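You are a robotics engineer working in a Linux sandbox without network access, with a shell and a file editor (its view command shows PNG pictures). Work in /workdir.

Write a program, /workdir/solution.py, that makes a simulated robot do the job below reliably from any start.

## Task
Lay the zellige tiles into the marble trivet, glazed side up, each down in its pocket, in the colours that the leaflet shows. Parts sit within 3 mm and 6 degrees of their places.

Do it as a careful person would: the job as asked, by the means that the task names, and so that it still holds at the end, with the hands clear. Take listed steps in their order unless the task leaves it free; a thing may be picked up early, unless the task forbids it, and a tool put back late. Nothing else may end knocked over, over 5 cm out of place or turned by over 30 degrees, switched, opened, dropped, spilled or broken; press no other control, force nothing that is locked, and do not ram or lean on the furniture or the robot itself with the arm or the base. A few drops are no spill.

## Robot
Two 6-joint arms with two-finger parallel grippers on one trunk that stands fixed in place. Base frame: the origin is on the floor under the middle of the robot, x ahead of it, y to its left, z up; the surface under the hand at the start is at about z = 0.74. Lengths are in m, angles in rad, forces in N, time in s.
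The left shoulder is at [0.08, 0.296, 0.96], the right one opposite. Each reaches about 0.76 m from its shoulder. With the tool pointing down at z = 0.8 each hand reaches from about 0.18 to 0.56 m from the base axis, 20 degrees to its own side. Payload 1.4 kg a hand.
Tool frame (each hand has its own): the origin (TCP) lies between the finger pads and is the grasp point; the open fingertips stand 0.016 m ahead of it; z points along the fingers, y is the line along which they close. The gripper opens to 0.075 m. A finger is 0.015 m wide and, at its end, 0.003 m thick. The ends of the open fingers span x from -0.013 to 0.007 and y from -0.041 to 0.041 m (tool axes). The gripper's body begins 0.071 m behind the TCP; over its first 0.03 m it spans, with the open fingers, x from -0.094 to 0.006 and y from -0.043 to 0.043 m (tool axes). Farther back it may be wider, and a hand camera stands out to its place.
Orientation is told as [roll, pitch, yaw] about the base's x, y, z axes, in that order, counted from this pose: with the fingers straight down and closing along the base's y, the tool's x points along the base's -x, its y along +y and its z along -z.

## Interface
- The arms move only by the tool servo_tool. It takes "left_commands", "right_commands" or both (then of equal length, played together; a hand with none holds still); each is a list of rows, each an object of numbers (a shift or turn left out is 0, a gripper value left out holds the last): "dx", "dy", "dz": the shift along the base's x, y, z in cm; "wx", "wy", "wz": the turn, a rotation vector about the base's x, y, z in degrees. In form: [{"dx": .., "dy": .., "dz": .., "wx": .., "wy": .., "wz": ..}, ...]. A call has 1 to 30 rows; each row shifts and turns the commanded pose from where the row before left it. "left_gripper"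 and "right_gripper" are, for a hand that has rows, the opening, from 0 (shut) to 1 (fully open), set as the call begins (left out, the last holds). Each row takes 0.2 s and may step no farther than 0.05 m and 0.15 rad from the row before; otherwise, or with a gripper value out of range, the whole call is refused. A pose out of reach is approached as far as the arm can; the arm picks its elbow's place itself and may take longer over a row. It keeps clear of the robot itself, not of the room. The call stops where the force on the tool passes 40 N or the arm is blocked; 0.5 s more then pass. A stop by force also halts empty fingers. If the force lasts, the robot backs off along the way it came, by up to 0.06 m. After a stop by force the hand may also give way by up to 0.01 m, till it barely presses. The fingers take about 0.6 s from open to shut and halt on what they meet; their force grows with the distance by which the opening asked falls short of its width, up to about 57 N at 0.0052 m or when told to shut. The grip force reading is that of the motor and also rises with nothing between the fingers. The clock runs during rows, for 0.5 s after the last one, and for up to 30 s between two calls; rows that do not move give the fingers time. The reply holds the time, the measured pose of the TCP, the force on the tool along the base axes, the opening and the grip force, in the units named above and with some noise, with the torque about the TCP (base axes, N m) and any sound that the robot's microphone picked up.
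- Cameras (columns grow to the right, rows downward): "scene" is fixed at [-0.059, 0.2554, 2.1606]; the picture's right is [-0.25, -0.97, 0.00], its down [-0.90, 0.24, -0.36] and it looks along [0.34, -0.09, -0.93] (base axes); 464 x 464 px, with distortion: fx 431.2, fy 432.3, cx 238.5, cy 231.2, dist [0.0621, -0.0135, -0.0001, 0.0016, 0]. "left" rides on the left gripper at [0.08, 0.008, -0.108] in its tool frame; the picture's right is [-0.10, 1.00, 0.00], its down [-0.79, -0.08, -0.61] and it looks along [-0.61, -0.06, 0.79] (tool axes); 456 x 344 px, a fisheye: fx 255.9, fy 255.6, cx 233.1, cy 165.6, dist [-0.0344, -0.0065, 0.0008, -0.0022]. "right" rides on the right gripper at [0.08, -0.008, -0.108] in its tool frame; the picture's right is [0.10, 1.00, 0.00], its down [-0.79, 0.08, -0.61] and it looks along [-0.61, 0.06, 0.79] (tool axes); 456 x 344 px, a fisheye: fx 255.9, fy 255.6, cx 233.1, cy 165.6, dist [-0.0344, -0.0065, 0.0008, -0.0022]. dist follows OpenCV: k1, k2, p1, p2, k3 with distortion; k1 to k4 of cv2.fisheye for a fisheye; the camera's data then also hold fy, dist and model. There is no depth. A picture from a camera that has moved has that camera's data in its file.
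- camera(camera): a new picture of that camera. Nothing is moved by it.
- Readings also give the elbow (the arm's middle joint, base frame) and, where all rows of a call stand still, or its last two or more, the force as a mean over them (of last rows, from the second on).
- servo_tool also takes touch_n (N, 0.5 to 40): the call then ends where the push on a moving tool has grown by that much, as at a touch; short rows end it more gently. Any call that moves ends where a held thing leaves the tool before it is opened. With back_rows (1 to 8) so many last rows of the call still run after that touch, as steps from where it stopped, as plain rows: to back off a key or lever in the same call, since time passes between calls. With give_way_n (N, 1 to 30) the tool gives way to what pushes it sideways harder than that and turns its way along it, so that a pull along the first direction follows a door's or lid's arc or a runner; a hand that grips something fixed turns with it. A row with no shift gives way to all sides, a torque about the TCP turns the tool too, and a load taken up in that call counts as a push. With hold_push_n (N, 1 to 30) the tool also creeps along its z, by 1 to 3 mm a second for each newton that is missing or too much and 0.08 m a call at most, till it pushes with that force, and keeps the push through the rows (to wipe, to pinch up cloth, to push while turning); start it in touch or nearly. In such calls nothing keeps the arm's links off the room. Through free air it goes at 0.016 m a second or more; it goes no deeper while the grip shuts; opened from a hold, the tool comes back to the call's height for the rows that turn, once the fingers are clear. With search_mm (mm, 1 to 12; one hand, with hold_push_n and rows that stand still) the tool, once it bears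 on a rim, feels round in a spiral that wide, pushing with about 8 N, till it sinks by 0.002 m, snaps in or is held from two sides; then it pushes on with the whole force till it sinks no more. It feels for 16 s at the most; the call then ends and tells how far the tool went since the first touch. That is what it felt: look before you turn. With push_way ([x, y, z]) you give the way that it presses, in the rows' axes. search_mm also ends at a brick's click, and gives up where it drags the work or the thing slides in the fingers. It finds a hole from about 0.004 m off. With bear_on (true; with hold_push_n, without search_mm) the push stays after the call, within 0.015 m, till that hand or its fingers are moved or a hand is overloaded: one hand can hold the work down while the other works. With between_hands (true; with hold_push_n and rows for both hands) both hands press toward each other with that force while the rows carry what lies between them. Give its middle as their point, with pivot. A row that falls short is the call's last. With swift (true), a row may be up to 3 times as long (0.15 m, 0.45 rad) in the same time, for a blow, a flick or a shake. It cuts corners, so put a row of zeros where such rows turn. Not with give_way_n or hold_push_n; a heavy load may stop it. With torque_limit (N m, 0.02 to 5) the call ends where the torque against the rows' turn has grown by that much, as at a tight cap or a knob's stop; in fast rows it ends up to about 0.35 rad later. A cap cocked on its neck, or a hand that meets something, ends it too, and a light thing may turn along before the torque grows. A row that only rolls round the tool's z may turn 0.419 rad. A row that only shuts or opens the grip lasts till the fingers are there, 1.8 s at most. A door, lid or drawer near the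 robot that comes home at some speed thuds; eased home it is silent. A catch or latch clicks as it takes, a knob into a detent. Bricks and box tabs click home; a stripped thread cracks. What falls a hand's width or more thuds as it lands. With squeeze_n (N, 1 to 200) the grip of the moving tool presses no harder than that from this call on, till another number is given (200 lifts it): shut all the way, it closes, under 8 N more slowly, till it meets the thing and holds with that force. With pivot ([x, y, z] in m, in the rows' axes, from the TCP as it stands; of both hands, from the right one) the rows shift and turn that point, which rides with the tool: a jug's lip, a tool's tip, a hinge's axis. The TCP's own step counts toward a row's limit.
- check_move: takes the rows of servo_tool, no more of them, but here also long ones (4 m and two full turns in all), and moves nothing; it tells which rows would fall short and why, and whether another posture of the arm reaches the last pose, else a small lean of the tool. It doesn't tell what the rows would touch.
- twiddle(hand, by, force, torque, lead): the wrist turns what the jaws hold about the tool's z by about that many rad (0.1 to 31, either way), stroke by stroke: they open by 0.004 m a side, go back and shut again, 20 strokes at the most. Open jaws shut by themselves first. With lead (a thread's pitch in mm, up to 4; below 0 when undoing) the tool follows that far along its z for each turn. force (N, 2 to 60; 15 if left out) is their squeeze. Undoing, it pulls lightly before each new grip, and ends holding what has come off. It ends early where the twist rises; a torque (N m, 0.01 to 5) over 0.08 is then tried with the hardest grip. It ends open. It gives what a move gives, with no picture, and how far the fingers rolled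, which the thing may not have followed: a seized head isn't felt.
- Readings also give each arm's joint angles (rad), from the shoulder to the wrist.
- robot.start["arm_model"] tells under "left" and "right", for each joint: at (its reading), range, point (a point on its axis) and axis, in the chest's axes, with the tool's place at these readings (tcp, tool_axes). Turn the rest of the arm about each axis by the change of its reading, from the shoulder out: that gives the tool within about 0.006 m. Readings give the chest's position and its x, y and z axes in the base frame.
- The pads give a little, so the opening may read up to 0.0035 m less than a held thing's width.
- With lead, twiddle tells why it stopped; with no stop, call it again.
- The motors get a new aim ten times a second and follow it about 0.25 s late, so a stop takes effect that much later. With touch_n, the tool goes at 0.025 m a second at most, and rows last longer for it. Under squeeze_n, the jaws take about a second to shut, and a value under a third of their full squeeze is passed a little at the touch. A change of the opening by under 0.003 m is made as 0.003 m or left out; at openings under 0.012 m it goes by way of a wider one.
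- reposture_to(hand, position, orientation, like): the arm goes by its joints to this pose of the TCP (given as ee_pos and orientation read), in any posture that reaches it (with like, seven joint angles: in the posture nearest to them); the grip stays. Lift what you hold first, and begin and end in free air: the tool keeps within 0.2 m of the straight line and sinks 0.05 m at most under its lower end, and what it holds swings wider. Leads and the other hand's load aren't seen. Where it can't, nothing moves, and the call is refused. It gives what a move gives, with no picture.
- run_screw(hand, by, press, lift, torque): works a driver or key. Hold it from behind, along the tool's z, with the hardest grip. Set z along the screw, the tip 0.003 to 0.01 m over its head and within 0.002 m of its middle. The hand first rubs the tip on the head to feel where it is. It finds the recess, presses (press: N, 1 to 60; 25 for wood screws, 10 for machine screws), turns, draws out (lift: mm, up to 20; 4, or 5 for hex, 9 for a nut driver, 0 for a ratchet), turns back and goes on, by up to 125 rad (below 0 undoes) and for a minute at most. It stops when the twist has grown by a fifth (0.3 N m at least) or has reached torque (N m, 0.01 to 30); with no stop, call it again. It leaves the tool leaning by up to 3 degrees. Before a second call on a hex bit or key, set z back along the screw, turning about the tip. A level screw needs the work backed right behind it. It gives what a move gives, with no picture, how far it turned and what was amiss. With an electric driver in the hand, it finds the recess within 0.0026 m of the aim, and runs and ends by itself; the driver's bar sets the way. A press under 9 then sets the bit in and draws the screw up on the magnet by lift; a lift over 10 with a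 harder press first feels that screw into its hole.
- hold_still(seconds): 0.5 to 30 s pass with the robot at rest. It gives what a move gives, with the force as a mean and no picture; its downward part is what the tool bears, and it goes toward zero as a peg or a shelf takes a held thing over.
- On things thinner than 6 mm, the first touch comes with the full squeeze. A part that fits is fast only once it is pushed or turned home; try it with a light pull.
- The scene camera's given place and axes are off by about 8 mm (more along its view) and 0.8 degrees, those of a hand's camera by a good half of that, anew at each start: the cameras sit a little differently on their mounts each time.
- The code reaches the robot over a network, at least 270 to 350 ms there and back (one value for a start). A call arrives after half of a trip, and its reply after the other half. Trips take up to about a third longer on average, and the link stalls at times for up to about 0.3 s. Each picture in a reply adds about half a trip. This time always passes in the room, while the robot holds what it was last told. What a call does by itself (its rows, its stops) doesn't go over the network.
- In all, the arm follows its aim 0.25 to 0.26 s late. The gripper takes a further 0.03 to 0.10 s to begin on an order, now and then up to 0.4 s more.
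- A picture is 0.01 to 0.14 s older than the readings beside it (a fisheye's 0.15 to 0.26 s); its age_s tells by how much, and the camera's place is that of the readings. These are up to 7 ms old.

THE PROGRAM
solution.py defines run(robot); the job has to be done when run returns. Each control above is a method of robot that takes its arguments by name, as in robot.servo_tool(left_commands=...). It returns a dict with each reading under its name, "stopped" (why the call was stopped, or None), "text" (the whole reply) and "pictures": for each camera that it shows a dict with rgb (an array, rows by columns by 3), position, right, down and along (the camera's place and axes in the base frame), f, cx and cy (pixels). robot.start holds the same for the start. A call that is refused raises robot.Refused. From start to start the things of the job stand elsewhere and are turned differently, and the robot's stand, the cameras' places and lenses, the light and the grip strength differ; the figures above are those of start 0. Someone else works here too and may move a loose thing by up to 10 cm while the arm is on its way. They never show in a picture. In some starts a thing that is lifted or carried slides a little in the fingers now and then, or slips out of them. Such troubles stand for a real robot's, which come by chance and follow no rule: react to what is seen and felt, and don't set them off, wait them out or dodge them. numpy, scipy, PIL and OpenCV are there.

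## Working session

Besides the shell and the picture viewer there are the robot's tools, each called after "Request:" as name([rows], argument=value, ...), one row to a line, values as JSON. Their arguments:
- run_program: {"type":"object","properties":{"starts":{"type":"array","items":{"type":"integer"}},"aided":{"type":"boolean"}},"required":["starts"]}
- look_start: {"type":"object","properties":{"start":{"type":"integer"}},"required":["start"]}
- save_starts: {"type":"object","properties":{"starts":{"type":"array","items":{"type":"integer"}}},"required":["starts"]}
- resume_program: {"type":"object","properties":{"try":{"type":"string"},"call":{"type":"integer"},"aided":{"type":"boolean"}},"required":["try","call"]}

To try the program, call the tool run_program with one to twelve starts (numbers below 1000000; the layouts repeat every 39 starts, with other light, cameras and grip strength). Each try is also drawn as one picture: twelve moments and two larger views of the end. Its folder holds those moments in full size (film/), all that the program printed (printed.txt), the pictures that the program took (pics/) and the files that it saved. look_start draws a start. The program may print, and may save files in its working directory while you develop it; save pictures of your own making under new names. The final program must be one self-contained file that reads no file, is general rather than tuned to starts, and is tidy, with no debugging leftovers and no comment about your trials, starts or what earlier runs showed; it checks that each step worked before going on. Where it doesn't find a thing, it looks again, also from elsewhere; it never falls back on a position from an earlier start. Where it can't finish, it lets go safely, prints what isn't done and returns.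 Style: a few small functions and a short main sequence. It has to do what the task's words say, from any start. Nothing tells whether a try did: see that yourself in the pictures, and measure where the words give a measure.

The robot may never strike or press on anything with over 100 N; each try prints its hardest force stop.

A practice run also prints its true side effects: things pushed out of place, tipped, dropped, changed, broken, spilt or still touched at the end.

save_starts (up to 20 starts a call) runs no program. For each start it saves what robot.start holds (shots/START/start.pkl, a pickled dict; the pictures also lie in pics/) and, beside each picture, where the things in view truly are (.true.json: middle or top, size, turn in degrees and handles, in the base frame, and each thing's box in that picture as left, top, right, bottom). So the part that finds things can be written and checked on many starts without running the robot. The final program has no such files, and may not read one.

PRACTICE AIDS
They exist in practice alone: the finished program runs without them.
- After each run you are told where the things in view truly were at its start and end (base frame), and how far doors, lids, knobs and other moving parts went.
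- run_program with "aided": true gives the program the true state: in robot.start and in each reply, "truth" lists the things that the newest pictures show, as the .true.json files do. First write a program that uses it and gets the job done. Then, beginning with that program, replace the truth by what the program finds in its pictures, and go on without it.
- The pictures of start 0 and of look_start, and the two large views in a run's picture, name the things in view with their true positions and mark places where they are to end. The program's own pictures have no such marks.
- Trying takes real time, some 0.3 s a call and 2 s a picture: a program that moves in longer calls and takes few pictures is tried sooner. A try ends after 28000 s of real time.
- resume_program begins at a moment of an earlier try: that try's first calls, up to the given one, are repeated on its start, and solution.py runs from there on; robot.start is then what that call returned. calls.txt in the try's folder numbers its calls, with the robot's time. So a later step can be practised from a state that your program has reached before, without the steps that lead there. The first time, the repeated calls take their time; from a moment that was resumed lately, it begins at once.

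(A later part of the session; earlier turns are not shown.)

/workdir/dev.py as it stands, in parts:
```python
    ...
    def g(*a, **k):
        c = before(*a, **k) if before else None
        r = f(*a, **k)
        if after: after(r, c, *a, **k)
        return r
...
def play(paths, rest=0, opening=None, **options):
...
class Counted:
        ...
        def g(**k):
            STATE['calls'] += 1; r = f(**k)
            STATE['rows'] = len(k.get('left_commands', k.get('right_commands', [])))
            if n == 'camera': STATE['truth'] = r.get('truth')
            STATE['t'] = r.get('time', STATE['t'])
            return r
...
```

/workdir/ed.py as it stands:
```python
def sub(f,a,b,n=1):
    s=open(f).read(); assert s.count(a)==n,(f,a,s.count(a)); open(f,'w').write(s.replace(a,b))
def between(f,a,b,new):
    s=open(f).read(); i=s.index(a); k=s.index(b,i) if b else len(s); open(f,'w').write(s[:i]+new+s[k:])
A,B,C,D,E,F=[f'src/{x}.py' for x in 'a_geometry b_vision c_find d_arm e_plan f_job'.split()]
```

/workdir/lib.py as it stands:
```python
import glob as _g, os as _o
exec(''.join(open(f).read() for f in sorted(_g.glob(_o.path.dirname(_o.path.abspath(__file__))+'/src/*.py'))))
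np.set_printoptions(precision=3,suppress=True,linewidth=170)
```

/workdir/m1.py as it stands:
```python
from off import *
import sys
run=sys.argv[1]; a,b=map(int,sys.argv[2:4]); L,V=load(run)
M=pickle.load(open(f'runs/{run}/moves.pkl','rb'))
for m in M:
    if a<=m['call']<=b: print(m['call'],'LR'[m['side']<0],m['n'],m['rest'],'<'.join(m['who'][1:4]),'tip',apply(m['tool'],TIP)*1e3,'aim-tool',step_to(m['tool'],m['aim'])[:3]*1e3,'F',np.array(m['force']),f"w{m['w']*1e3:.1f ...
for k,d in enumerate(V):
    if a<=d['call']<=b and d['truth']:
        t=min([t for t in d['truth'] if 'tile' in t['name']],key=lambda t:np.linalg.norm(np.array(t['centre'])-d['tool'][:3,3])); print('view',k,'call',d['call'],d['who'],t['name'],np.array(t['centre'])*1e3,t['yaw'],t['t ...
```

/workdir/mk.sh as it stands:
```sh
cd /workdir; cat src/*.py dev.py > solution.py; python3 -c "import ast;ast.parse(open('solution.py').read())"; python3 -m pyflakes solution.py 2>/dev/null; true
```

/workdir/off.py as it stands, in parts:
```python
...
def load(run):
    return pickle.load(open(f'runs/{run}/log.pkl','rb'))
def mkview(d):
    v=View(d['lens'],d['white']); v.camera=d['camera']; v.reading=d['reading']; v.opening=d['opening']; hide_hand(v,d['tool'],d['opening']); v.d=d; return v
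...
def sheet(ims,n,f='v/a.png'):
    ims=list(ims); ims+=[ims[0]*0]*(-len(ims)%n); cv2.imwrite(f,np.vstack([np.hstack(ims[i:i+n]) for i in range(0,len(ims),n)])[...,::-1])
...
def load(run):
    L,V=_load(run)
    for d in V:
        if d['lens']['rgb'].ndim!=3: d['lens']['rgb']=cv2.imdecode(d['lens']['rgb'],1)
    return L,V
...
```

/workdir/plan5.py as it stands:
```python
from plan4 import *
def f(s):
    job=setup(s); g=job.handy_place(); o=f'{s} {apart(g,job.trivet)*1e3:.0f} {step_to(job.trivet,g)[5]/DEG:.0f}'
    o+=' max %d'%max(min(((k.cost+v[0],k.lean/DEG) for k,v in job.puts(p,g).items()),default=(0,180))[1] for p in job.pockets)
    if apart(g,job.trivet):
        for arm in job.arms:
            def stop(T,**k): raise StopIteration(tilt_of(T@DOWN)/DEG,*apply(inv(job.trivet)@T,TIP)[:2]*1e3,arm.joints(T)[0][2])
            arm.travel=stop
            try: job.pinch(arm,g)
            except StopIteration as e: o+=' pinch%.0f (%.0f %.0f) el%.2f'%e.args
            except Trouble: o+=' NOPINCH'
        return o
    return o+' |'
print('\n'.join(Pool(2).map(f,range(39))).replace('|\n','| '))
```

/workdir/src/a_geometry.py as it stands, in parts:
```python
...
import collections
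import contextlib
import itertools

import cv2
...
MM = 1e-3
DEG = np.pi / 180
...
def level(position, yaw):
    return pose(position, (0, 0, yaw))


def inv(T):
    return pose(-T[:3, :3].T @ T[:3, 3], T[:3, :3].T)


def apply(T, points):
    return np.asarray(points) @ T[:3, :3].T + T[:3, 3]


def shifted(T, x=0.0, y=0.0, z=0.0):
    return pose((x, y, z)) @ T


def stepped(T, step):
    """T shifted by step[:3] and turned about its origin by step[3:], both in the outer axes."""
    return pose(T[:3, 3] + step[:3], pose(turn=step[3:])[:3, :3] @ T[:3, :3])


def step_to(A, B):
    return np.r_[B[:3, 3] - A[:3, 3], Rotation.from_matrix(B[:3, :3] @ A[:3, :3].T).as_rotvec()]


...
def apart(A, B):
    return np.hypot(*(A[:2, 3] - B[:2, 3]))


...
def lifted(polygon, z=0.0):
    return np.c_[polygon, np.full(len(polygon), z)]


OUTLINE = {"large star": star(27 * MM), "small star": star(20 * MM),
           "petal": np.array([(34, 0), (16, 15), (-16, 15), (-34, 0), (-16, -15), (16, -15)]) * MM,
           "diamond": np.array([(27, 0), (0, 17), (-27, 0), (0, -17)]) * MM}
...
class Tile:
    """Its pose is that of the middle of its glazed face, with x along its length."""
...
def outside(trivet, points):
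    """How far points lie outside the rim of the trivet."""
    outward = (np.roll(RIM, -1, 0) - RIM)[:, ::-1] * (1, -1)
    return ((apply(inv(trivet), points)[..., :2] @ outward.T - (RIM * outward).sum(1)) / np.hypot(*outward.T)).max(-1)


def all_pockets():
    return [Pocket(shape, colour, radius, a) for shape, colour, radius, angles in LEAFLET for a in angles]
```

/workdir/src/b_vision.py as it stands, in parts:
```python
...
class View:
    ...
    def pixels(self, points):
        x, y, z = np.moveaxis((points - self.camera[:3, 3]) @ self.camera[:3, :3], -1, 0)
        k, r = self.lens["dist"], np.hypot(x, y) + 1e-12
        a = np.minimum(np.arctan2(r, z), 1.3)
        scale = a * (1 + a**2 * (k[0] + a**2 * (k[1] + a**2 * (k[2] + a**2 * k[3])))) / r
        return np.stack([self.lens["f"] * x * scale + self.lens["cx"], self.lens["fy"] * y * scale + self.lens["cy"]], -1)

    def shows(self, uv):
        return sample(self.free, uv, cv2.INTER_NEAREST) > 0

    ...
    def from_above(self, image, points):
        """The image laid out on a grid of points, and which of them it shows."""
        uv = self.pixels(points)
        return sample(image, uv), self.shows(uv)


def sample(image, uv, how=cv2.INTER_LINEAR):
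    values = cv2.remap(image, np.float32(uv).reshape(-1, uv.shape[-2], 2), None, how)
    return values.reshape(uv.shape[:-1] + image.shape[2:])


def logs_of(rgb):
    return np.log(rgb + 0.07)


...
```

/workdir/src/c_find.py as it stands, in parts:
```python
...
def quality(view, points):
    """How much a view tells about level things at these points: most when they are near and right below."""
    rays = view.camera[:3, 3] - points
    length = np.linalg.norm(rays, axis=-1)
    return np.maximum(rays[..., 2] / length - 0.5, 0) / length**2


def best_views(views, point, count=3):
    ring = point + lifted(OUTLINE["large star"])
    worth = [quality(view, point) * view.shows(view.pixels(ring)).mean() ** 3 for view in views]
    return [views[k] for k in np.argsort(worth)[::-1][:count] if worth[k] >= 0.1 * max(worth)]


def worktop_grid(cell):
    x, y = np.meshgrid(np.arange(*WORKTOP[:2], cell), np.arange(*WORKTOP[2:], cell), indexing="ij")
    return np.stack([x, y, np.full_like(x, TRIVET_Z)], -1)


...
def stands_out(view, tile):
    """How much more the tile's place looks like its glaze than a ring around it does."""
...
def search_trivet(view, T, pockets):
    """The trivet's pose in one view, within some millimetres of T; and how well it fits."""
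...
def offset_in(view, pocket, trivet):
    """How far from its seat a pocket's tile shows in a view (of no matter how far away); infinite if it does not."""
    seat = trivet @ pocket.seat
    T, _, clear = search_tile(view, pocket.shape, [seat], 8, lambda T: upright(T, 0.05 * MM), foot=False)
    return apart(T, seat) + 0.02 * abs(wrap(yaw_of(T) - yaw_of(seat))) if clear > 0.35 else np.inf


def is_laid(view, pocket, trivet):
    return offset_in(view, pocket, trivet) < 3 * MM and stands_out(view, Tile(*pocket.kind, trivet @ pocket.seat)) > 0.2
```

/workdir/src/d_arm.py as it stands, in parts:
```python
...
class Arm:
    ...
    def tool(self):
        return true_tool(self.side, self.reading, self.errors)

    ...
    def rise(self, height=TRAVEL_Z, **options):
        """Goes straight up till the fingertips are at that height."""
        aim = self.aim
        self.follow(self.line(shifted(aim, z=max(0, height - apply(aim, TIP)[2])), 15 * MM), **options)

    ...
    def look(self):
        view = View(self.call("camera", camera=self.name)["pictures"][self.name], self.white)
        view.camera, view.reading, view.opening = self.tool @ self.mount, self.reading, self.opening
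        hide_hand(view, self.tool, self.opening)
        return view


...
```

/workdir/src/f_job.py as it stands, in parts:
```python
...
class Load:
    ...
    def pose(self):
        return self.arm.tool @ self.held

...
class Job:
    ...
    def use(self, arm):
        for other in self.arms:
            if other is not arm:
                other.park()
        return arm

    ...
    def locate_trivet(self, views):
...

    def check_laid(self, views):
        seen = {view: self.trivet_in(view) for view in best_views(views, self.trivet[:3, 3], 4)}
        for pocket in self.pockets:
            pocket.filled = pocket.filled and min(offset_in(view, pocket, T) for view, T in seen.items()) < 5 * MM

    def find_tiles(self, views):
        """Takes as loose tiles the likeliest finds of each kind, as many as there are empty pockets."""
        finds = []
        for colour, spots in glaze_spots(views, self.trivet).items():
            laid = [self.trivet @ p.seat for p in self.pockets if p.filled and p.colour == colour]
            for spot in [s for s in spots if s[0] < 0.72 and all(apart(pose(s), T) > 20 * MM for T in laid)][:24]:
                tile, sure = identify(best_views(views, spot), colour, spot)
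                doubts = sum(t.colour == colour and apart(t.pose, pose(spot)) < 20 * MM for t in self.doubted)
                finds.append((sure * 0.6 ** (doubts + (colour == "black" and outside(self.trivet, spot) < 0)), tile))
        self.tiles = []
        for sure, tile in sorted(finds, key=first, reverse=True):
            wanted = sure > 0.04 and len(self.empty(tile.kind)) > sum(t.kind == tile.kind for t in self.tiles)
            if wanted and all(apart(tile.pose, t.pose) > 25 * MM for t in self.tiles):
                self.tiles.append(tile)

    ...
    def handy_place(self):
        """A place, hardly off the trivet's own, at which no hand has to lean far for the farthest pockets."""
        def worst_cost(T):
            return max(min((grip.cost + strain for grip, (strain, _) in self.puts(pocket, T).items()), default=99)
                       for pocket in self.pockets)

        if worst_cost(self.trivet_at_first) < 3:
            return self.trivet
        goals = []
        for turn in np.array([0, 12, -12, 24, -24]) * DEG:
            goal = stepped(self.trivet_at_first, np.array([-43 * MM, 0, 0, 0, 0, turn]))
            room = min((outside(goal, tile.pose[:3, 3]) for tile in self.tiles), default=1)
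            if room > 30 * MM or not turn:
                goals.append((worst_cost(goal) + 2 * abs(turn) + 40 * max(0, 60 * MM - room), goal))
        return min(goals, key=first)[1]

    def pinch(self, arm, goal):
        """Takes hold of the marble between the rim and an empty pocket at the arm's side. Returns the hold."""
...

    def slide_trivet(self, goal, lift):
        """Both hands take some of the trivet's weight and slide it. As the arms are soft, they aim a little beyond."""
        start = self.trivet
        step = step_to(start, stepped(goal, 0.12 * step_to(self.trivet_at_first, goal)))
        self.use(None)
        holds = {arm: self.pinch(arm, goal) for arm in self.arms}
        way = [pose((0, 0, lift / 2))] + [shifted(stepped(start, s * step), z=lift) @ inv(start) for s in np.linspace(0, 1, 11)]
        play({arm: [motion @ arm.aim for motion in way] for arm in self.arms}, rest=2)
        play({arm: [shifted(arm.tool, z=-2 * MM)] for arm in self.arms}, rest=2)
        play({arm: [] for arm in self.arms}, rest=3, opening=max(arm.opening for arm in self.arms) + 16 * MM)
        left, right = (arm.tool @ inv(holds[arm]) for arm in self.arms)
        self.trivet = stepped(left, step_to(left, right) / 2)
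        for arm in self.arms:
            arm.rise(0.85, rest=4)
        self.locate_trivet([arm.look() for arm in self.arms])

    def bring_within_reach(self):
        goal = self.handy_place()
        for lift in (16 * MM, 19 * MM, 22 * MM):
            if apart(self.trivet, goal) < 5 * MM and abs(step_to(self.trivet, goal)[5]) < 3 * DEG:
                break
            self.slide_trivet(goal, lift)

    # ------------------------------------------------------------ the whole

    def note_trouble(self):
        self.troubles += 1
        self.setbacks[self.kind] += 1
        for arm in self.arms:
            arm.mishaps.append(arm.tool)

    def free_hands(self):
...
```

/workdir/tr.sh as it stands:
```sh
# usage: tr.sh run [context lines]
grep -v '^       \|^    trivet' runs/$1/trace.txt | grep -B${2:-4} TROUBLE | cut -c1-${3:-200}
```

```bash
cd /workdir; grep -v '^    trivet\|^    see\|^    locate\|^       \|lined\|felt' runs/029_start32/trace.txt | sed -n '/DROP/,$p' | cut -c1-150 | grep -v 'offset_in' | head -120
```

```text
   DROP at [499.1  24.  820.9] y-30 t1
!! TROUBLE dropped on purpose call 236
survey: loose 15 laid 3 trivet [471.2   8.8 760. ] y-155 t0 call 266 v65
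  study v77 blue petal 0.86 [ 313.  -332.   757.3] y62 t0  err[15.  -0.   0.8] tilt 0/0
t=670 call 269 right lean 27 w30 blue petal [ 313.  -332.   757.3] y62 t0
   width 29.2 held [-0.6  0.  -0.7]
    -> blue petal at 202.5 degrees [514.8  55.7 769.5] y47 t0
!! TROUBLE stopped in row 4 (right hand): the held thing left the tool; the commanded pose is now the measured one call 284
survey: loose 15 laid 3 trivet [471.9   9.7 760. ] y-155 t0 call 314 v81
  study v93 blue petal 0.85 [ 322.2 -335.9  757.5] y54 t0  err[15.2  0.1  1. ] tilt 0/0
t=784 call 317 right lean -10 w30 blue petal [ 322.2 -335.9  757.5] y54 t0
   width 29.2 held [ 1.6  0.  -0.8]
    -> blue petal at 112.5 degrees [518.8 -33.9 769.5] y137 t0
   insert True [ 0.6 -0.2  0.  -0.2 -0.1  0.1] sunk True give 0.7 raised 0.0 bite 7.8 F [-5.4 -3.9  8. ] w29.2
!! TROUBLE no loose blue petal was found call 340
survey: loose 14 laid 4 trivet [472.3   8.9 760. ] y-156 t0 call 371 v99
!! TROUBLE no loose blue petal was found call 371
survey: loose 13 laid 4 trivet [472.2   8.4 760. ] y-156 t0 call 401 v111
!! TROUBLE no loose blue petal was found call 401
survey: loose 15 laid 4 trivet [471.7   9.4 760. ] y-155 t0 call 431 v123
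  study v135 blue petal 0.35 [592.1 682.7 759.8] y33 t28 
!! TROUBLE the blue petal is not where it seemed to be call 435
survey: loose 14 laid 4 trivet [472.    8.8 760. ] y-156 t0 call 465 v136
!! TROUBLE no loose blue petal was found call 465
survey: loose 14 laid 4 trivet [472.5   8.8 760. ] y-156 t0 call 495 v148
!! TROUBLE no loose blue petal was found call 495
survey: loose 14 laid 4 trivet [471.7   9.  760. ] y-155 t0 call 525 v160
!! TROUBLE no loose blue petal was found call 525
survey: loose 14 laid 4 trivet [471.1   8.1 760. ] y-156 t0 call 555 v172
  study v184 green petal 0.87 [543.2 504.2 765.7] y89 t0 
  study v185 green petal 0.74 [526.1 273.5 763.3] y0 t0 
  study v186 green petal 0.86 [ 550.8 -235.7  762.9] y89 t0 
  study v187 green petal 0.84 [ 554.2 -438.1  762.7] y89 t0 
t=1392 call 565 left lean 10 w30 green petal [526.1 273.5 763.3] y0 t0
   width 29.2 held [0.2 0.  0.1]
    -> green petal at 247.5 degrees [469.   72.  769.5] y-88 t0
   insert True [ 0.1  0.3  0.9 -0.5  0.  -0.1] sunk True give -0.2 raised 0.0 bite 8.3 F [ 0.  -1.5  7.7] w29.2
t=1440 call 588 right lean 10 w30 green petal [ 550.8 -235.7  762.9] y89 t0
   width 29.2 held [ 3.   0.  -1.6]
    -> green petal at 67.5 degrees [473.3 -55.9 769.5] y92 t0
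   insert True [ 0.2 -1.1  1.  -1.6 -0.2 -0. ] sunk True give 0.3 raised 0.0 bite 8.7 F [-5.  -3.9  6.6] w29.2
t=1495 call 615 right lean 0 w30 green petal [ 554.2 -438.1  762.7] y89 t0
   width 29.2 held [0.1 0.  0.3]
    -> green petal at 337.5 degrees [407.2   5.9 769.5] y2 t0
   DROP at [421.2 -59.2 811. ] y17 t1
!! TROUBLE dropped on purpose call 630
survey: loose 11 laid 6 trivet [471.5   8.3 760. ] y-156 t0 call 661 v203
  study v215 green petal 0.89 [542.6 504.1 766.1] y90 t0  err[9.6 4.1 1.6] tilt 0/0
t=1617 call 664 left lean 20 w30 green petal [542.6 504.1 766.1] y90 t0
   width 29.2 held [-0.9  0.  -0.1]
    -> green petal at 337.5 degrees [407.6   6.1 769.5] y2 t0
   insert True [-0.2 -0.3  1.6  0.1 -1.6 -0.1] sunk True give -0.3 raised 0.0 bite 7.7 F [-0.3 -0.5  8.4] w29.2
!! TROUBLE no loose green petal was found call 688
survey: loose 11 laid 7 trivet [471.5   9.4 760. ] y-155 t0 call 718 v222
  study v234 green petal 0.77 [413.1 -95.  777.5] y11 t90 
!! TROUBLE the green petal stood on its side call 723
survey: loose 11 laid 7 trivet [472.2   8.9 760. ] y-156 t0 call 755 v235
  study v247 green petal 0.90 [413.  -74.  782.5] y-3 t26 
t=1845 call 759 right lean 10 w30 green petal [413.  -74.  782.5] y-3 t26
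   width 29.2 held [-0.9  0.   0.8]
    -> table [ 321.1 -338.3  756.5] y-45 t0
t=1893 call 778 right lean 27 w30 green petal [ 322.  -338.5  753.4] y-45 t0
   width 29.2 held [0.6 0.  0.2]
    -> green petal at 157.5 degrees [536.2  11.1 769.5] y2 t0
   insert False [ 1.   0.9  8.1 -0.1 -0.1  0.5] sunk False give 0.3 raised -0.8 bite 3.7 F [-3.3 -2.   5.4] w29.2
   insert True [ 0.5  0.  -0.6 -0.   0.  -0.2] sunk True give 0.2 raised -0.8 bite 3.7 F [-3.1 -1.7  7.7] w29.0
  study v264 yellow diamond 0.84 [354.9 425.5 759.2] y117 t21  err[ 6.   3.8 -0.8] tilt 21/21
  study v265 yellow diamond 0.85 [543.  357.5 765.7] y81 t0  err[9.  3.5 1.2] tilt 0/0
  study v266 yellow diamond 0.86 [ 494.4 -251.7  762.9] y117 t0  err[17.4  3.3 -1.6] tilt 0/0
  study v267 yellow diamond 0.83 [ 486.5 -440.8  761.7] y89 t0  err[21.5 -0.8 -2.8] tilt 0/0
t=1999 call 828 left lean 10 w29 yellow diamond [354.9 425.5 759.2] y-63 t21
   width 28.4 held [-2.3 -0.  -0.6]
    -> yellow diamond at 270 degrees [431.2  99.  769.5] y-66 t0
   DROP at [424.3 154.7 816.6] y-66 t4
!! TROUBLE dropped on purpose call 840
survey: loose 10 laid 8 trivet [471.3   8.4 760. ] y-156 t0 call 869 v269
  study v281 yellow diamond 0.89 [542.7 357.7 766.3] y80 t0  err[8.7 3.7 1.8] tilt 0/0
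  study v282 yellow diamond 0.83 [419.7 150.6 763.5] y99 t41  err[14.5 -0.2 -3.9] tilt 41/40
  study v283 yellow diamond 0.87 [ 494.8 -252.2  763. ] y116 t0  err[17.8  2.8 -1.5] tilt 0/0
  study v284 yellow diamond 0.84 [ 485.8 -441.   761.8] y89 t0  err[20.8 -1.  -2.7] tilt 0/0
t=2136 call 879 right lean 10 w29 yellow diamond [ 485.8 -441.   761.8] y-91 t0
   width 27.7 held [ 1.9 -0.   0.6]
    -> yellow diamond at 90 degrees [512.3 -81.7 769.5] y-66 t0
   insert True [ 0.4 -0.3 -1.  -0.   0.2  0. ] sunk True give 0.4 raised 0.0 bite 6.6 F [2.3 0.9 8. ] w27.7
t=2190 call 907 left lean 10 w29 yellow diamond [542.7 357.7 766.3] y80 t0
   width 27.9 held [-0.8  0.  -0.6]
    -> yellow diamond at 270 degrees [430.3  98.5 769.5] y-66 t0
   insert False [-0.3 -0.7  1.6 -1.4  0.3 -0.2] sunk False give -0.3 raised 2.8 bite 11.6 F [-2.3  0.2  7.8] w27.9
   insert True [ 0.9  1.2  4.5  0.7 -0.5  0.4] sunk True give -0.4 raised 2.8 bite 11.6 F [-0.1 -1.2  8.3] w27.7
t=2262 call 943 right lean 10 w29 yellow diamond [ 494.8 -252.2  763. ] y-64 t0
   width 27.7 held [ 0.4 -0.  -0.6]
    -> yellow diamond at 0 degrees [381.2 -32.6 769.5] y24 t0
   insert True [ 0.6 -0.1 -0.5  0.8 -0.5 -0.2] sunk True give 0.6 raised 0.0 bite 7.1 F [-2.4 -2.3  6.8] w27.7
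t=2325 call 976 left lean 27 w29 yellow diamond [419.7 150.6 763.5] y99 t41
   width 28.3 held [-0.2 -0.   0.9]
    -> yellow diamond at 180 degrees [561.4  49.5 769.5] y24 t0
!! TROUBLE the left hand does not come to rest where it should call 1010
    -> table [523.1 276.4 765.5] y23 t0
survey: loose 8 laid 11 trivet [471.8   9.7 760. ] y-155 t0 call 1047 v327
  study v339 yellow diamond 0.84 [516.5 275.9 763.3] y21 t0  err[11.5  2.9 -1.2] tilt 0/0
t=2494 call 1050 left lean 27 w29 yellow diamond [516.5 275.9 763.3] y21 t0
   width 27.9 held [ 0.2 -0.  -0.8]
    -> yellow diamond at 180 degrees [561.7  51.  769.5] y25 t0
   insert True [-0.3 -0.1  0.2  0.3  0.3  0.1] sunk True give -0.4 raised 0.0 bite 5.2 F [-6.6  3.6  9.1] w27.7
  study v346 black diamond 0.84 [483.9 481.2 763.7] y149 t0  err[ 9.9  7.2 -0.8] tilt 0/0
  study v347 black diamond 0.45 [275.7 306.8 757.3] y115 t0  err[6.7 1.8 0.8] tilt 0/0
!! TROUBLE the black diamond is not where it seemed to be call 1078
survey: loose 6 laid 12 trivet [471.9   9.  760. ] y-155 t0 call 1108 v348
  study v360 black diamond 0.81 [484.4 478.9 763.7] y149 t0  err[10.4  4.9 -0.8] tilt 0/0
  study v361 black diamond 0.87 [276.3 309.3 756.9] y117 t0  err[7.3 4.3 0.4] tilt 0/0
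  study v362 black diamond 0.77 [ 541.5 -370.4  763.8] y6 t0  err[17.5  2.6 -0.7] tilt 0/0
  study v363 black diamond 0.81 [ 415.8 -386.8  763.7] y93 t0 
t=2665 call 1120 left lean 10 w29 black diamond [484.4 478.9 763.7] y-31 t0
   width 27.7 held [ 1.1 -0.   0.3]
    -> black diamond at 225 degrees [506.5 101.8 769.5] y-110 t0
!! TROUBLE the trivet is not where it was call 1140
Traceback (most recent call last):
  File "solution.py", line 1515, in run
    try: _run(Counted(robot))
  File "solution.py", line 1406, in run
```

```bash
cd /workdir; cat > e.py <<'E'
from off import *
L,V=load('029_start32'); sheet([V[k]['lens']['rgb'] for k in (103,104,102,109,110,108)],3)
for k in (103,): print([(t['name'],t['centre'],t['yaw'],t['tilt']) for t in V[k]['truth'] if 'petal' in t['name']])
E
python3 e.py; python3 m1.py 029_start32 269 284 | cut -c1-190
```

```text
[]
270 R 24 0 travel<feel_top<g tip [ 276.9 -327.8  798.4] aim-tool [-0.3  1.2  0.1] F [-0.3  0.4  0. ] w0.0 ['right_finger_force: 39.7']
271 R 13 2 travel<feel_top<g tip [ 311.9 -331.7  783.6] aim-tool [ 2.5  2.4 -1.1] F [-1.8  1.4  1. ] w0.0 ['right_finger_force: 40.1']
272 R 3 1 steer<g<feel_top tip [ 315.5 -328.7  767.5] aim-tool [ 1.4  1.8 -0.1] F [-0.4 -0.2  1.4] w0.0 ['right_finger_force: 40.3']
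273 R 0 10 push_down<feel_top<g tip [ 315.1 -328.1  758.9] aim-tool [1.7 1.3 8.5] F [-3.4 -2.7 11.3] w0.0 ['right_finger_force: 40.0']
274 R 2 0 rise<pick<take tip [ 317.6 -329.2  777.3] aim-tool [-0.4  2.2 -0.9] F [-0.4 -0.7 -1.9] w0.0 ['right_finger_force: 40.8']
275 R 0 2 pick<take<g tip [ 317.5 -329.5  778.4] aim-tool [-0.3  2.6 -2. ] F [-2.  1.  1.] w41.9 ['right_finger_force: 0.1']
276 R 7 1 approach<pick<take tip [ 313.6 -326.5  767.2] aim-tool [ 0.4 -0.  -3.6] F [ 0.4 -0.8  0. ] w41.9 ['right_finger_force: 0.0']
278 R 7 1 approach<line_up<_lu tip [ 316.  -329.4  765.8] aim-tool [-0.8 -0.5 -3.8] F [-0.2  0.1  1. ] w41.9 ['right_finger_force: 0.0']
280 R 7 1 approach<line_up<_lu tip [ 313.6 -330.8  766.2] aim-tool [-0.5 -0.6 -4.4] F [-0.4 -0.1  1. ] w41.9 ['right_finger_force: 0.1']
282 R 4 1 sink<pick<take tip [ 312.3 -330.4  750.6] aim-tool [ 0.9 -1.1 -3.5] F [-0.7 -0.7  1.4] w41.9 ['right_finger_force: 0.1']
283 R 0 6 pick<take<g tip [ 312.6 -330.1  750. ] aim-tool [ 0.6 -1.4 -2.8] F [ 0.7 -0.5  4.6] w29.2 ['right_finger_force: 41.5']
284 R 4 0 rise<travel<carry_over tip [ 316.2 -331.7  807.7] aim-tool [0. 0. 0.] F [ 2.1 -0.8 -1.2] w0.0 ['right_finger_force: 5.5', 'stopped in row 4 (right hand): the held thing left the to
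view 77 call 269 study petal tile [ 298. -332.  748.] 61.0 0 tip [ 299.9 -318.3  808.4]
view 78 call 277 line_up petal tile [ 298. -332.  748.] 61.0 0 tip [ 313.6 -326.5  767.2]
view 79 call 279 line_up petal tile [ 298. -332.  748.] 61.0 0 tip [ 316.  -329.4  765.8]
view 80 call 281 line_up petal tile [ 298. -332.  748.] 61.0 0 tip [ 313.6 -330.8  766.2]
```

View /workdir/v/a.png

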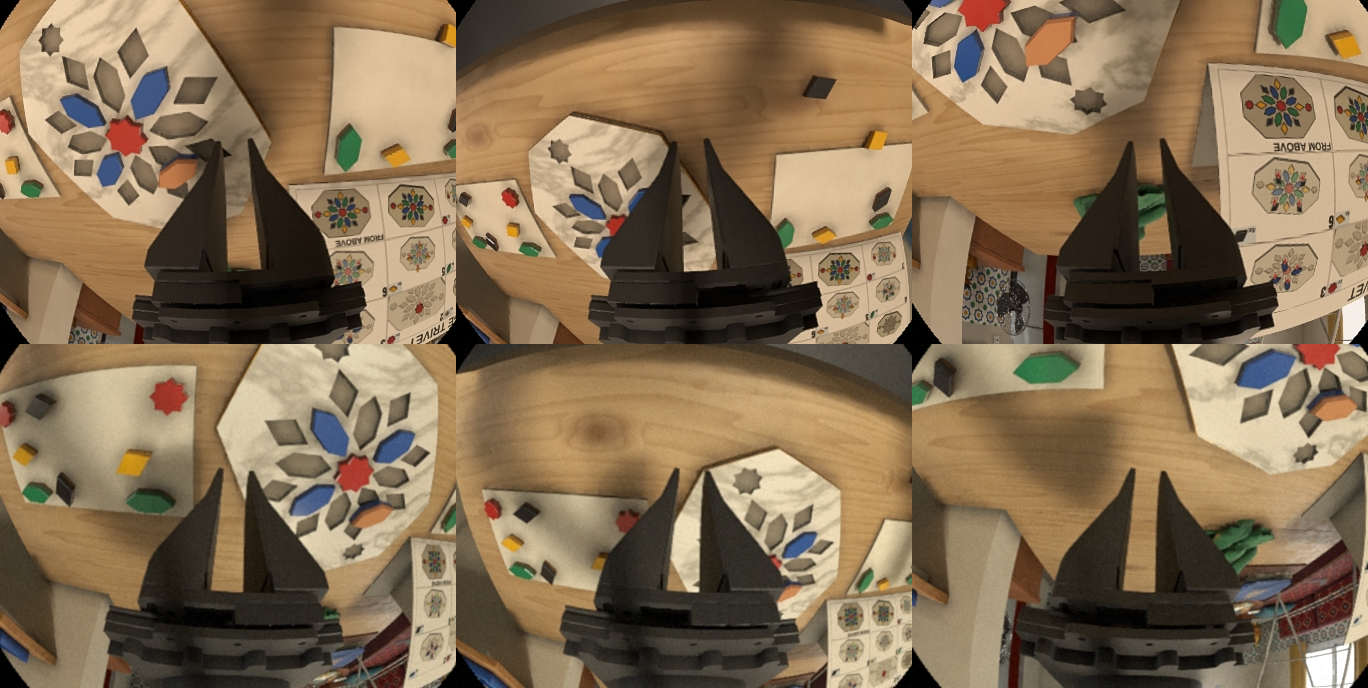

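```bash
cd /workdir; for r in runs/02*; do n=$(grep -c '^t=' $r/trace.txt 2>/dev/null); echo "$(basename $r) picks $n: $(grep -B3 'TROUBLE.*\(left the tool\|does not hold the [rbgy]\)' $r/trace.txt 2>/dev/null | grep -o 'width [0-9.]*\|row [0-9]* (.\|not hold the [a-z]* [a-z]*\|call [0-9]*$' | tr '\n' ' ')"; done | cut -c1-260
```

```text
020_start3 picks 15: 
021_start3 picks 0: 
022_start3 picks 0: 
023_start0 picks 10: 
023_start10 picks 29: 
023_start11 picks 11: 
023_start28 picks 28: 
023_start3 picks 20: 
023_start30 picks 0: 
024_start3 picks 0: 
025_start33 picks : 
026_start3 picks 0: 
027_start10 picks 21: row 11 (r call 710 row 9 (r call 826 row 10 (r call 900 row 5 (r call 974 row 6 (r call 1159 
027_start21 picks 16: 
027_start33 picks 19: 
027_start37 picks 20: 
028_start10 picks 22: 
028_start21 picks 14: not hold the red large call 440 width 29.2 row 5 (l call 779 
028_start24 picks 20: width 48.2 row 4 (l call 146 
028_start33 picks 20: 
029_start21 picks 23: row 8 (r call 73 row 11 (r call 123 row 9 (r call 175 row 6 (r call 253 row 3 (r call 347 
029_start24 picks 21: 
029_start32 picks 19: width 29.2 row 4 (r call 284 
029_start7 picks 25: 
```

```bash
cd /workdir; sh tr.sh 029_start7 4 200 | head -6; grep -A22 '^survey' runs/029_start7/trace.txt | grep 'large' | head -3; sh tr.sh 029_start24 3 200;  grep -B3 'come to rest' runs/029_start32/trace.txt | cut -c1-420; grep -B32 'come to rest' runs/029_start32/trace.txt | grep 'see\|trivet' | cut -c1-100 | head -22; tail -32 runs/029_start32/trace.txt | grep -B8 TROUBLE | cut -c1-160
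```

```text
  study v42 red large star 0.76 [455.5 507.8 765.8] y-2 t0  err[-9.5  7.8  1.3] tilt 0/0
t=372 call 139 left lean 10 w50 red large star [455.5 507.8 765.8] y-2 t0
   felt -0.9 F 8.6
    locate v43 0.10 [-18.1   5.2  -0.   -0.    0.    3.5] 
!! TROUBLE the red large star is not seen where it was call 146
--
       red large star [454.8 504.9 760.5] y-3 t0
       red large star [482.4 449.3 760.1] y-3 t0
  study v56 red large star 0.76 [483.5 452.  765.3] y-2 t0  err[-8.5  7.   0.8] tilt 0/0
  study v49 blue petal 0.90 [ 294.4 -311.6  758.1] y166 t0  err[-8.6 -0.6  1.6] tilt 0/0
  study v50 blue petal 0.90 [ 458.7 -343.1  764.6] y87 t0  err[-6.3 -3.1  0.1] tilt 0/0
t=452 call 170 left lean 10 w30 blue petal [411.2 389.7 764.2] y87 t0
!! TROUBLE the blue petal is not felt where it was call 175
--
    offset_in v124 0.82 [-0.8  1.  -0.   0.   0.   1.4]  err[-7.9 -4.2  2.7] tilt 0/0
  study v125 yellow diamond 0.82 [515.8 395.4 763.7] y140 t0  err[-3.2 -1.6 -0.8] tilt 0/0
  study v126 yellow diamond 0.54 [321.2 379.  762.2] y96 t20  err[16.9 -5.1  6.2] tilt 20/0
!! TROUBLE the yellow diamond is not where it seemed to be call 456
    trivet 0.60 [ 0.6 -0.4 -0.3  0.   0.  -0. ]
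    see v325 0.61 [ 0.   0.   0.1 -0.1 -0.3  0. ]  err[15.6  4.6  4.3] tilt 1/7
    trivet 0.54 [ 0.2 -0.4 -0.6  0.   0.  -0. ]
!! TROUBLE the left hand does not come to rest where it should call 1010
    see v312 0.88 [-0.  -0.2 -0.2  0.6 -0.4  0. ]  err[11.9  1.8 -2.2] tilt 1/1
    trivet 0.81 [ 0.   0.4 -0.3  0.   0.  -0. ]
    trivet 0.80 [ 0.9 -0.  -0.1  0.  -0.  -0. ]
    see v316 0.78 [-0.5 -0.1 -0.9  0.1  0.9  0. ]  err[10.9  4.1 -2.7] tilt 0/4
    trivet 0.65 [ 0.1  0.4  0.6  0.1 -0.  -0. ]
    see v317 0.52 [ 1.6 -0.2  3.3  0.   0.3  0. ]  err[14.5  5.4  0.5] tilt 1/9
    trivet 0.63 [-0.1  0.1  0.1  0.  -0.  -0. ]
    see v318 0.66 [ 3.5 -0.5  6.9  0.   0.2 -0. ]  err[19.   5.1  7.4] tilt 1/11
    trivet 0.62 [ 0.4 -0.1  0.3  0.  -0.   0. ]
    see v319 0.64 [-0.   0.  -0.   0.   0.2  0. ]  err[18.5  5.8  7.5] tilt 0/9
    trivet 0.61 [ 0.  -0.3 -0.1  0.  -0.  -0. ]
    see v320 0.63 [ 0.2 -0.   0.6 -0.1 -0.5 -0. ]  err[17.7  5.9  7.2] tilt 1/9
    trivet 0.62 [-0.3 -0.2  0.4  0.  -0.   0. ]
    see v321 0.57 [ 0.   0.   0.  -0.  -0.3 -0. ]  err[17.5  5.4  6.1] tilt 1/9
    trivet 0.63 [-0.5  0.3  0.8  0.  -0.  -0. ]
    see v322 0.56 [ 0.1 -0.   0.3 -0.1 -0.6 -0. ]  err[17.   5.8  5.3] tilt 1/10
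    trivet 0.63 [-0.1 -0.1  0.2  0.   0.  -0. ]
    see v323 0.66 [ 0.1 -0.   0.3 -0.  -0.3 -0. ]  err[16.   6.2  3.7] tilt 2/10
    trivet 0.60 [ 1.1 -0.5 -1.4  0.   0.1 -0. ]
    see v324 0.73 [ 0.   0.   0.1 -0.1 -0.6  0. ]  err[16.7  5.5  5.4] tilt 2/7
    trivet 0.60 [ 0.6 -0.4 -0.3  0.   0.  -0. ]
    see v325 0.61 [ 0.   0.   0.1 -0.1 -0.3  0. ]  err[15.6  4.6  4.3] tilt 1/7
                              ~~~~~~~^^^^^^
  File "solution.py", line 1225, in <lambda>
    if self.load.insert(lambda view: self.trivet_in(view) @ local, attempt):
                                     ~~~~~~~~~~~~~~^^^^^^
  File "solution.py", line 1157, in trivet_in
    raise Trouble("the trivet is not where it was")
          ~~~~~~~^^^^^^^^^^^^^^^^^^^^^^^^^^^^^^^^^^
  File "solution.py", line 1488, in _ti
    if STATE['troubles'] > MAX_TROUBLES: raise RuntimeError('too many troubles')
```

```bash
cd /workdir; cat > e.py <<'E'
from off import *
L,V=load('029_start21'); sv=[l for l in L if l['kind']=='survey'][-1]; T=sv['trivet']
views=[mkview(V[k]) for k in sv['views'] if V[k]['who']=='survey']; pk=all_pockets()
for p in pk: p.filled=True
bv=best_views(views,T[:3,3],4); print([views.index(v) for v in bv])
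for p in pk:
    c=(T@p.seat)[:3,3]; o=[]
    for v in best_views(views,c,3):
        Tv,sh=search_trivet(v,T,pk); o.append(f'{views.index(v)}: sh{sh:.2f} {offset_in(v,p,Tv)*1e3:.1f}')
    print(p.name,c[:2]*1e3,o)
v=mkview(V[324]); Tv,sh=search_trivet(v,T,pk); p=pk[17]; print(sh,step_to(T,Tv)*U,offset_in(v,p,Tv),stands_out(v,Tile(*p.kind,Tv@p.seat)))
for q in (pk[9],pk[16],pk[17]): q.filled=False
Tv,sh=search_trivet(v,T,pk); p=pk[17]; print(sh,step_to(T,Tv)*U,offset_in(v,p,Tv),stands_out(v,Tile(*p.kind,Tv@p.seat)))
sheet([x.lens['rgb'] for x in bv+[v,views[11]]],3)
E
python3 e.py
```

```text
[3]
red large star at 0 degrees [541.6 106.2] ['3: sh0.85 0.4']
blue petal at 22.5 degrees [493.3  64.1] ['4: sh0.83 1.4', '3: sh0.85 1.0', '10: sh0.79 1.0']
blue petal at 112.5 degrees [583.6  57.9] ['3: sh0.85 0.1', '9: sh0.81 1.0']
blue petal at 202.5 degrees [589.8 148.2] ['3: sh0.85 1.5']
blue petal at 292.5 degrees [499.5 154.4] ['4: sh0.83 1.4', '1: sh0.73 0.3', '3: sh0.85 1.6']
green petal at 67.5 degrees [537.2  42.3] ['3: sh0.85 0.9', '9: sh0.81 1.4', '10: sh0.79 0.7']
green petal at 157.5 degrees [605.4 101.8] ['3: sh0.85 1.2']
green petal at 247.5 degrees [545.9 170. ] ['3: sh0.85 1.0', '4: sh0.83 0.6']
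green petal at 337.5 degrees [477.7 110.5] ['4: sh0.83 0.8', '10: sh0.79 1.8', '1: sh0.73 3.3']
yellow diamond at 0 degrees [447.7  74.6] ['4: sh0.83 1.1', '10: sh0.79 2.3', '11: sh0.80 2.3']
yellow diamond at 90 degrees [573.1  12.3] ['3: sh0.85 0.5', '9: sh0.81 1.5', '10: sh0.79 1.3']
yellow diamond at 180 degrees [635.4 137.7] ['3: sh0.85 0.4']
yellow diamond at 270 degrees [510. 200.] ['4: sh0.83 1.5', '3: sh0.85 1.3', '1: sh0.73 1.5']
black diamond at 45 degrees [497.5  17.5] ['3: sh0.85 0.9', '4: sh0.83 2.4', '9: sh0.81 0.6']
black diamond at 135 degrees [630.2  62.1] ['3: sh0.85 1.1']
black diamond at 225 degrees [585.6 194.8] ['3: sh0.85 0.8', '2: sh0.75 2.7', '4: sh0.83 1.6']
black diamond at 315 degrees [452.9 150.2] ['4: sh0.83 1.3', '1: sh0.73 3.3']
red small star at 0 degrees [395.6  57. ] ['4: sh0.83 0.3', '10: sh0.79 0.3', '11: sh0.80 0.8']
red small star at 180 degrees [687.5 155.3] ['3: sh0.85 0.4']
0.5666431335036987 [-0.2 -1.7 -1.   0.  -0.  -0. ] 0.0012784906399412308 0.5350468754768372
0.5251074158172069 [-0.1 -1.9 -0.8  0.   0.  -0. ] 0.0020417325705881636 0.5304573327302933
```

View /workdir/v/a.png

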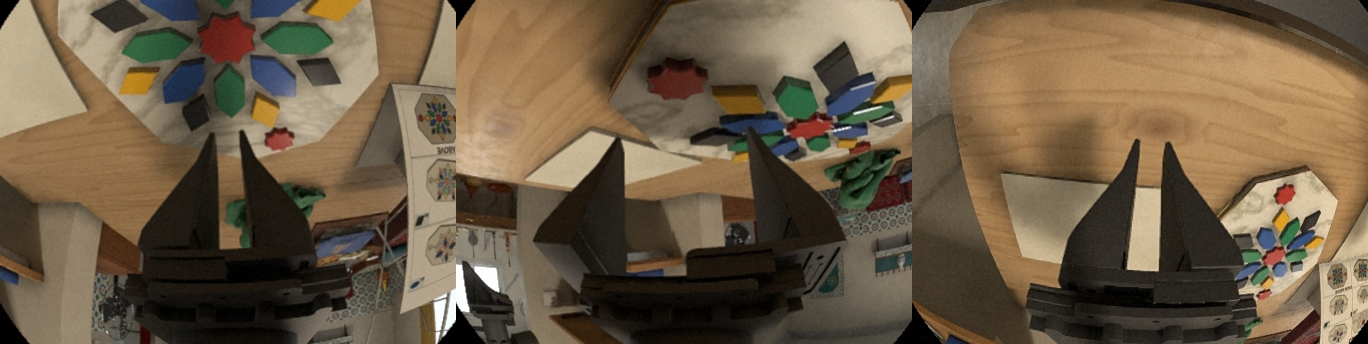

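```bash
cd /workdir; cat > e.py <<'E'
from ed import *
between(F,'    def check_laid(self, views):','    def find_tiles','''    def check_laid(self, views):
        trivet_in = functools.cache(lambda view: search_trivet(view, self.trivet, self.pockets)[0])
        for pocket in self.pockets:
            best = best_views(views, (self.trivet @ pocket.seat)[:3, 3])
            pocket.filled = pocket.filled and any(offset_in(view, pocket, trivet_in(view)) < 4.5 * MM for view in best)

''')
sub(A,'import contextlib\n','import contextlib\nimport functools\n')
sub(C,'offset_in(view, pocket, trivet) < 3 * MM and','offset_in(view, pocket, trivet) < 3.5 * MM and')
between(F,'    def slide_trivet(self, goal, lift):','    # ------------------------------------------------------------ the whole','''    def slide_trivet(self, goal, lift):
        """Both hands take some of the trivet's weight and slide it, for as long as their hold lasts."""
        self.use(None)
        holds = {arm: self.pinch(arm, goal) for arm in self.arms}
        start, step = self.trivet, step_to(self.trivet, goal)
        overhang = start[0, 3] - np.mean([arm.tool[0, 3] for arm in self.arms])
        step[1] += 0.4 * overhang * step_to(self.trivet_at_first, goal)[5]  # in a turn, the far end drags
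        way = [pose((0, 0, lift / 2))] + [shifted(stepped(start, s * step), z=lift) @ inv(start) for s in np.linspace(0, 1, 11)]
        with contextlib.suppress(Trouble):
            play({arm: [motion @ arm.aim for motion in way] for arm in self.arms}, rest=2)
            play({arm: [shifted(arm.tool, z=-2 * MM)] for arm in self.arms}, rest=2)
        for arm, hold in holds.items():
            self.trivet = arm.tool @ inv(hold) if arm.opening > 10 * MM else self.trivet
        play({arm: [] for arm in self.arms}, rest=3, opening=max(arm.opening for arm in self.arms) + 20 * MM)
        for arm in self.arms:
            arm.rise(0.85, rest=4)
        self.locate_trivet([arm.look() for arm in self.arms])

    def bring_within_reach(self):
        goal = self.handy_place()
        for lift in np.array([17, 20, 20, 22, 22]) * MM:
            short, *_, turn = step_to(goal, self.trivet)
            if short < 5 * MM and abs(turn) < 5 * DEG or apart(self.trivet, self.trivet_at_first) > 42 * MM:
                break
            self.slide_trivet(goal, lift)

''')
sub(F,'np.array([-43 * MM, 0, 0, 0, 0, turn])','np.array([-42 * MM, 0, 0, 0, 0, turn])')
sub(F,'worst_cost(goal) + 2 * abs(turn)','worst_cost(goal) + 3 * abs(turn)')
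E
python3 e.py; sh mk.sh; python3 plan5.py | grep -o '[0-9]* 42 -*[0-9]* max [0-9]*' | tr '\n' '|'
cat > e.py <<'E'
from off import *
import glob
L,V=load('029_start32')
def st(v,pts):
    l=logs_of(sample(v.rgb,v.pixels(np.array(pts,float)))); r,g,b=l.T; return f'r {r.mean():.2f} r-g {np.mean(r-g):.2f}±{np.std(r-g):.2f} g-b {np.mean(g-b):.2f}±{np.std(g-b):.2f}'
for k in (103,102,109,108):
    v=mkview(V[k]); T=level((.502,.082,.777),78*DEG)
    print(k,st(v,apply(T,lifted(OUTLINE['petal']*.3))))
for run in ['029_start32','029_start21','029_start24','029_start7','028_start10','028_start33','027_start37']:
    L,V=load(run); sv=[l for l in L if l['kind']=='survey'][0]
    for k in (sv['views'][5],sv['views'][11]):
        v=mkview(V[k]); g=np.array([(x,y,.74) for x in np.arange(.2,.27,.01) for y in np.arange(-.2,.2,.02)]); g=g[v.shows(v.pixels(g))]
        print(run,k,'wood',st(v,g))
E
python3 e.py
```

```text
1 42 0 max 34|4 42 0 max 34|7 42 24 max 34|8 42 0 max 27|9 42 24 max 27|10 42 12 max 34|12 42 0 max 27|15 42 0 max 31|18 42 12 max 34|19 42 12 max 34|21 42 24 max 46|22 42 0 max 34|24 42 24 max 38|27 42 12 max 34|32 42 24 max 31|35 42 0 max 34|103 r -0.86 r-g 0.14±0.19 g-b -0.00±0.27
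102 r -0.49 r-g 0.05±0.05 g-b -0.01±0.06
109 r -0.53 r-g 0.08±0.09 g-b 0.06±0.09
108 r -0.55 r-g 0.04±0.01 g-b 0.06±0.01
029_start32 18 wood r 0.01 r-g 0.13±0.01 g-b 0.20±0.02
029_start32 24 wood r -0.07 r-g 0.13±0.01 g-b 0.20±0.03
029_start21 18 wood r -0.06 r-g 0.15±0.01 g-b 0.20±0.02
029_start21 24 wood r 0.05 r-g 0.14±0.02 g-b 0.19±0.02
029_start24 18 wood r -0.02 r-g 0.15±0.01 g-b 0.20±0.02
029_start24 24 wood r -0.05 r-g 0.14±0.02 g-b 0.20±0.03
029_start7 18 wood r -0.12 r-g 0.15±0.06 g-b 0.19±0.09
029_start7 24 wood r -0.03 r-g 0.14±0.05 g-b 0.19±0.07
028_start10 18 wood r -0.04 r-g 0.13±0.01 g-b 0.20±0.03
028_start10 24 wood r -0.01 r-g 0.12±0.01 g-b 0.19±0.03
028_start33 18 wood r -0.12 r-g 0.12±0.05 g-b 0.16±0.07
028_start33 24 wood r -0.12 r-g 0.12±0.05 g-b 0.18±0.08
027_start37 18 wood r 0.02 r-g 0.13±0.01 g-b 0.20±0.02
027_start37 24 wood r -0.01 r-g 0.13±0.01 g-b 0.19±0.03
```

```bash
cd /workdir; cat > e.py <<'E'
from off import *
L,V=load('029_start32')
for k,(u,w) in ((103,(177,173)),(102,(140,40)),(109,(373,172)),(108,(422,63))):
    v=mkview(V[k]); r,g,b=logs_of(v.rgb[w-3:w+4,u-3:u+4]).reshape(-1,3).T; print(k,f'r {r.mean():.2f} r-g {np.mean(r-g):.2f}±{np.std(r-g):.2f} g-b {np.mean(g-b):.2f}±{np.std(g-b):.2f}')
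for k in range(99,111):
    print(k,[(t['centre'],t['yaw'],t['tilt']) for t in V[k]['truth'] if t['tilt']>5])
sv=[l for l in L if l['kind']=='survey' and 103 in l['views']][0]; views=[mkview(V[k]) for k in sv['views'][:12]]
grid=worktop_grid(2*MM); grid[outside(sv['trivet'],grid)<0,2]+=15*MM; tot=1e-3; m=0; im=0
for v in views:
    logs,shown=v.from_above(logs_of(v.rgb),grid); r,g,b=np.moveaxis(logs,-1,0); w=shown*quality(v,grid); tot=tot+w
    margin=np.minimum(0.1-abs(r-g-0.3),0.14-abs(g-b-0.24))
    m=m+w*np.clip(0.5+margin/0.1,0,1); im=im+w[...,None]*(np.exp(logs)-.07)
m=m/tot; cv2.imwrite('v/a.png',np.vstack([np.clip(im/tot[...,None]*200,0,255)[...,::-1],np.dstack([m*255]*3),np.dstack([cv2.GaussianBlur(m,(0,0),4)*255]*3)]))
E
python3 e.py
```

```text
103 r 0.03 r-g 0.30±0.00 g-b 0.28±0.00
102 r 0.13 r-g 0.29±0.00 g-b 0.28±0.00
109 r 0.00 r-g 0.29±0.01 g-b 0.27±0.01
108 r 0.07 r-g 0.29±0.01 g-b 0.27±0.01
99 []
100 []
101 []
102 []
103 []
104 []
105 []
106 []
107 []
108 []
109 []
110 [][ WARN:0@2.043] global loadsave.cpp:1063 imwrite_ Unsupported depth image for selected encoder is fallbacked to CV_8U.
```

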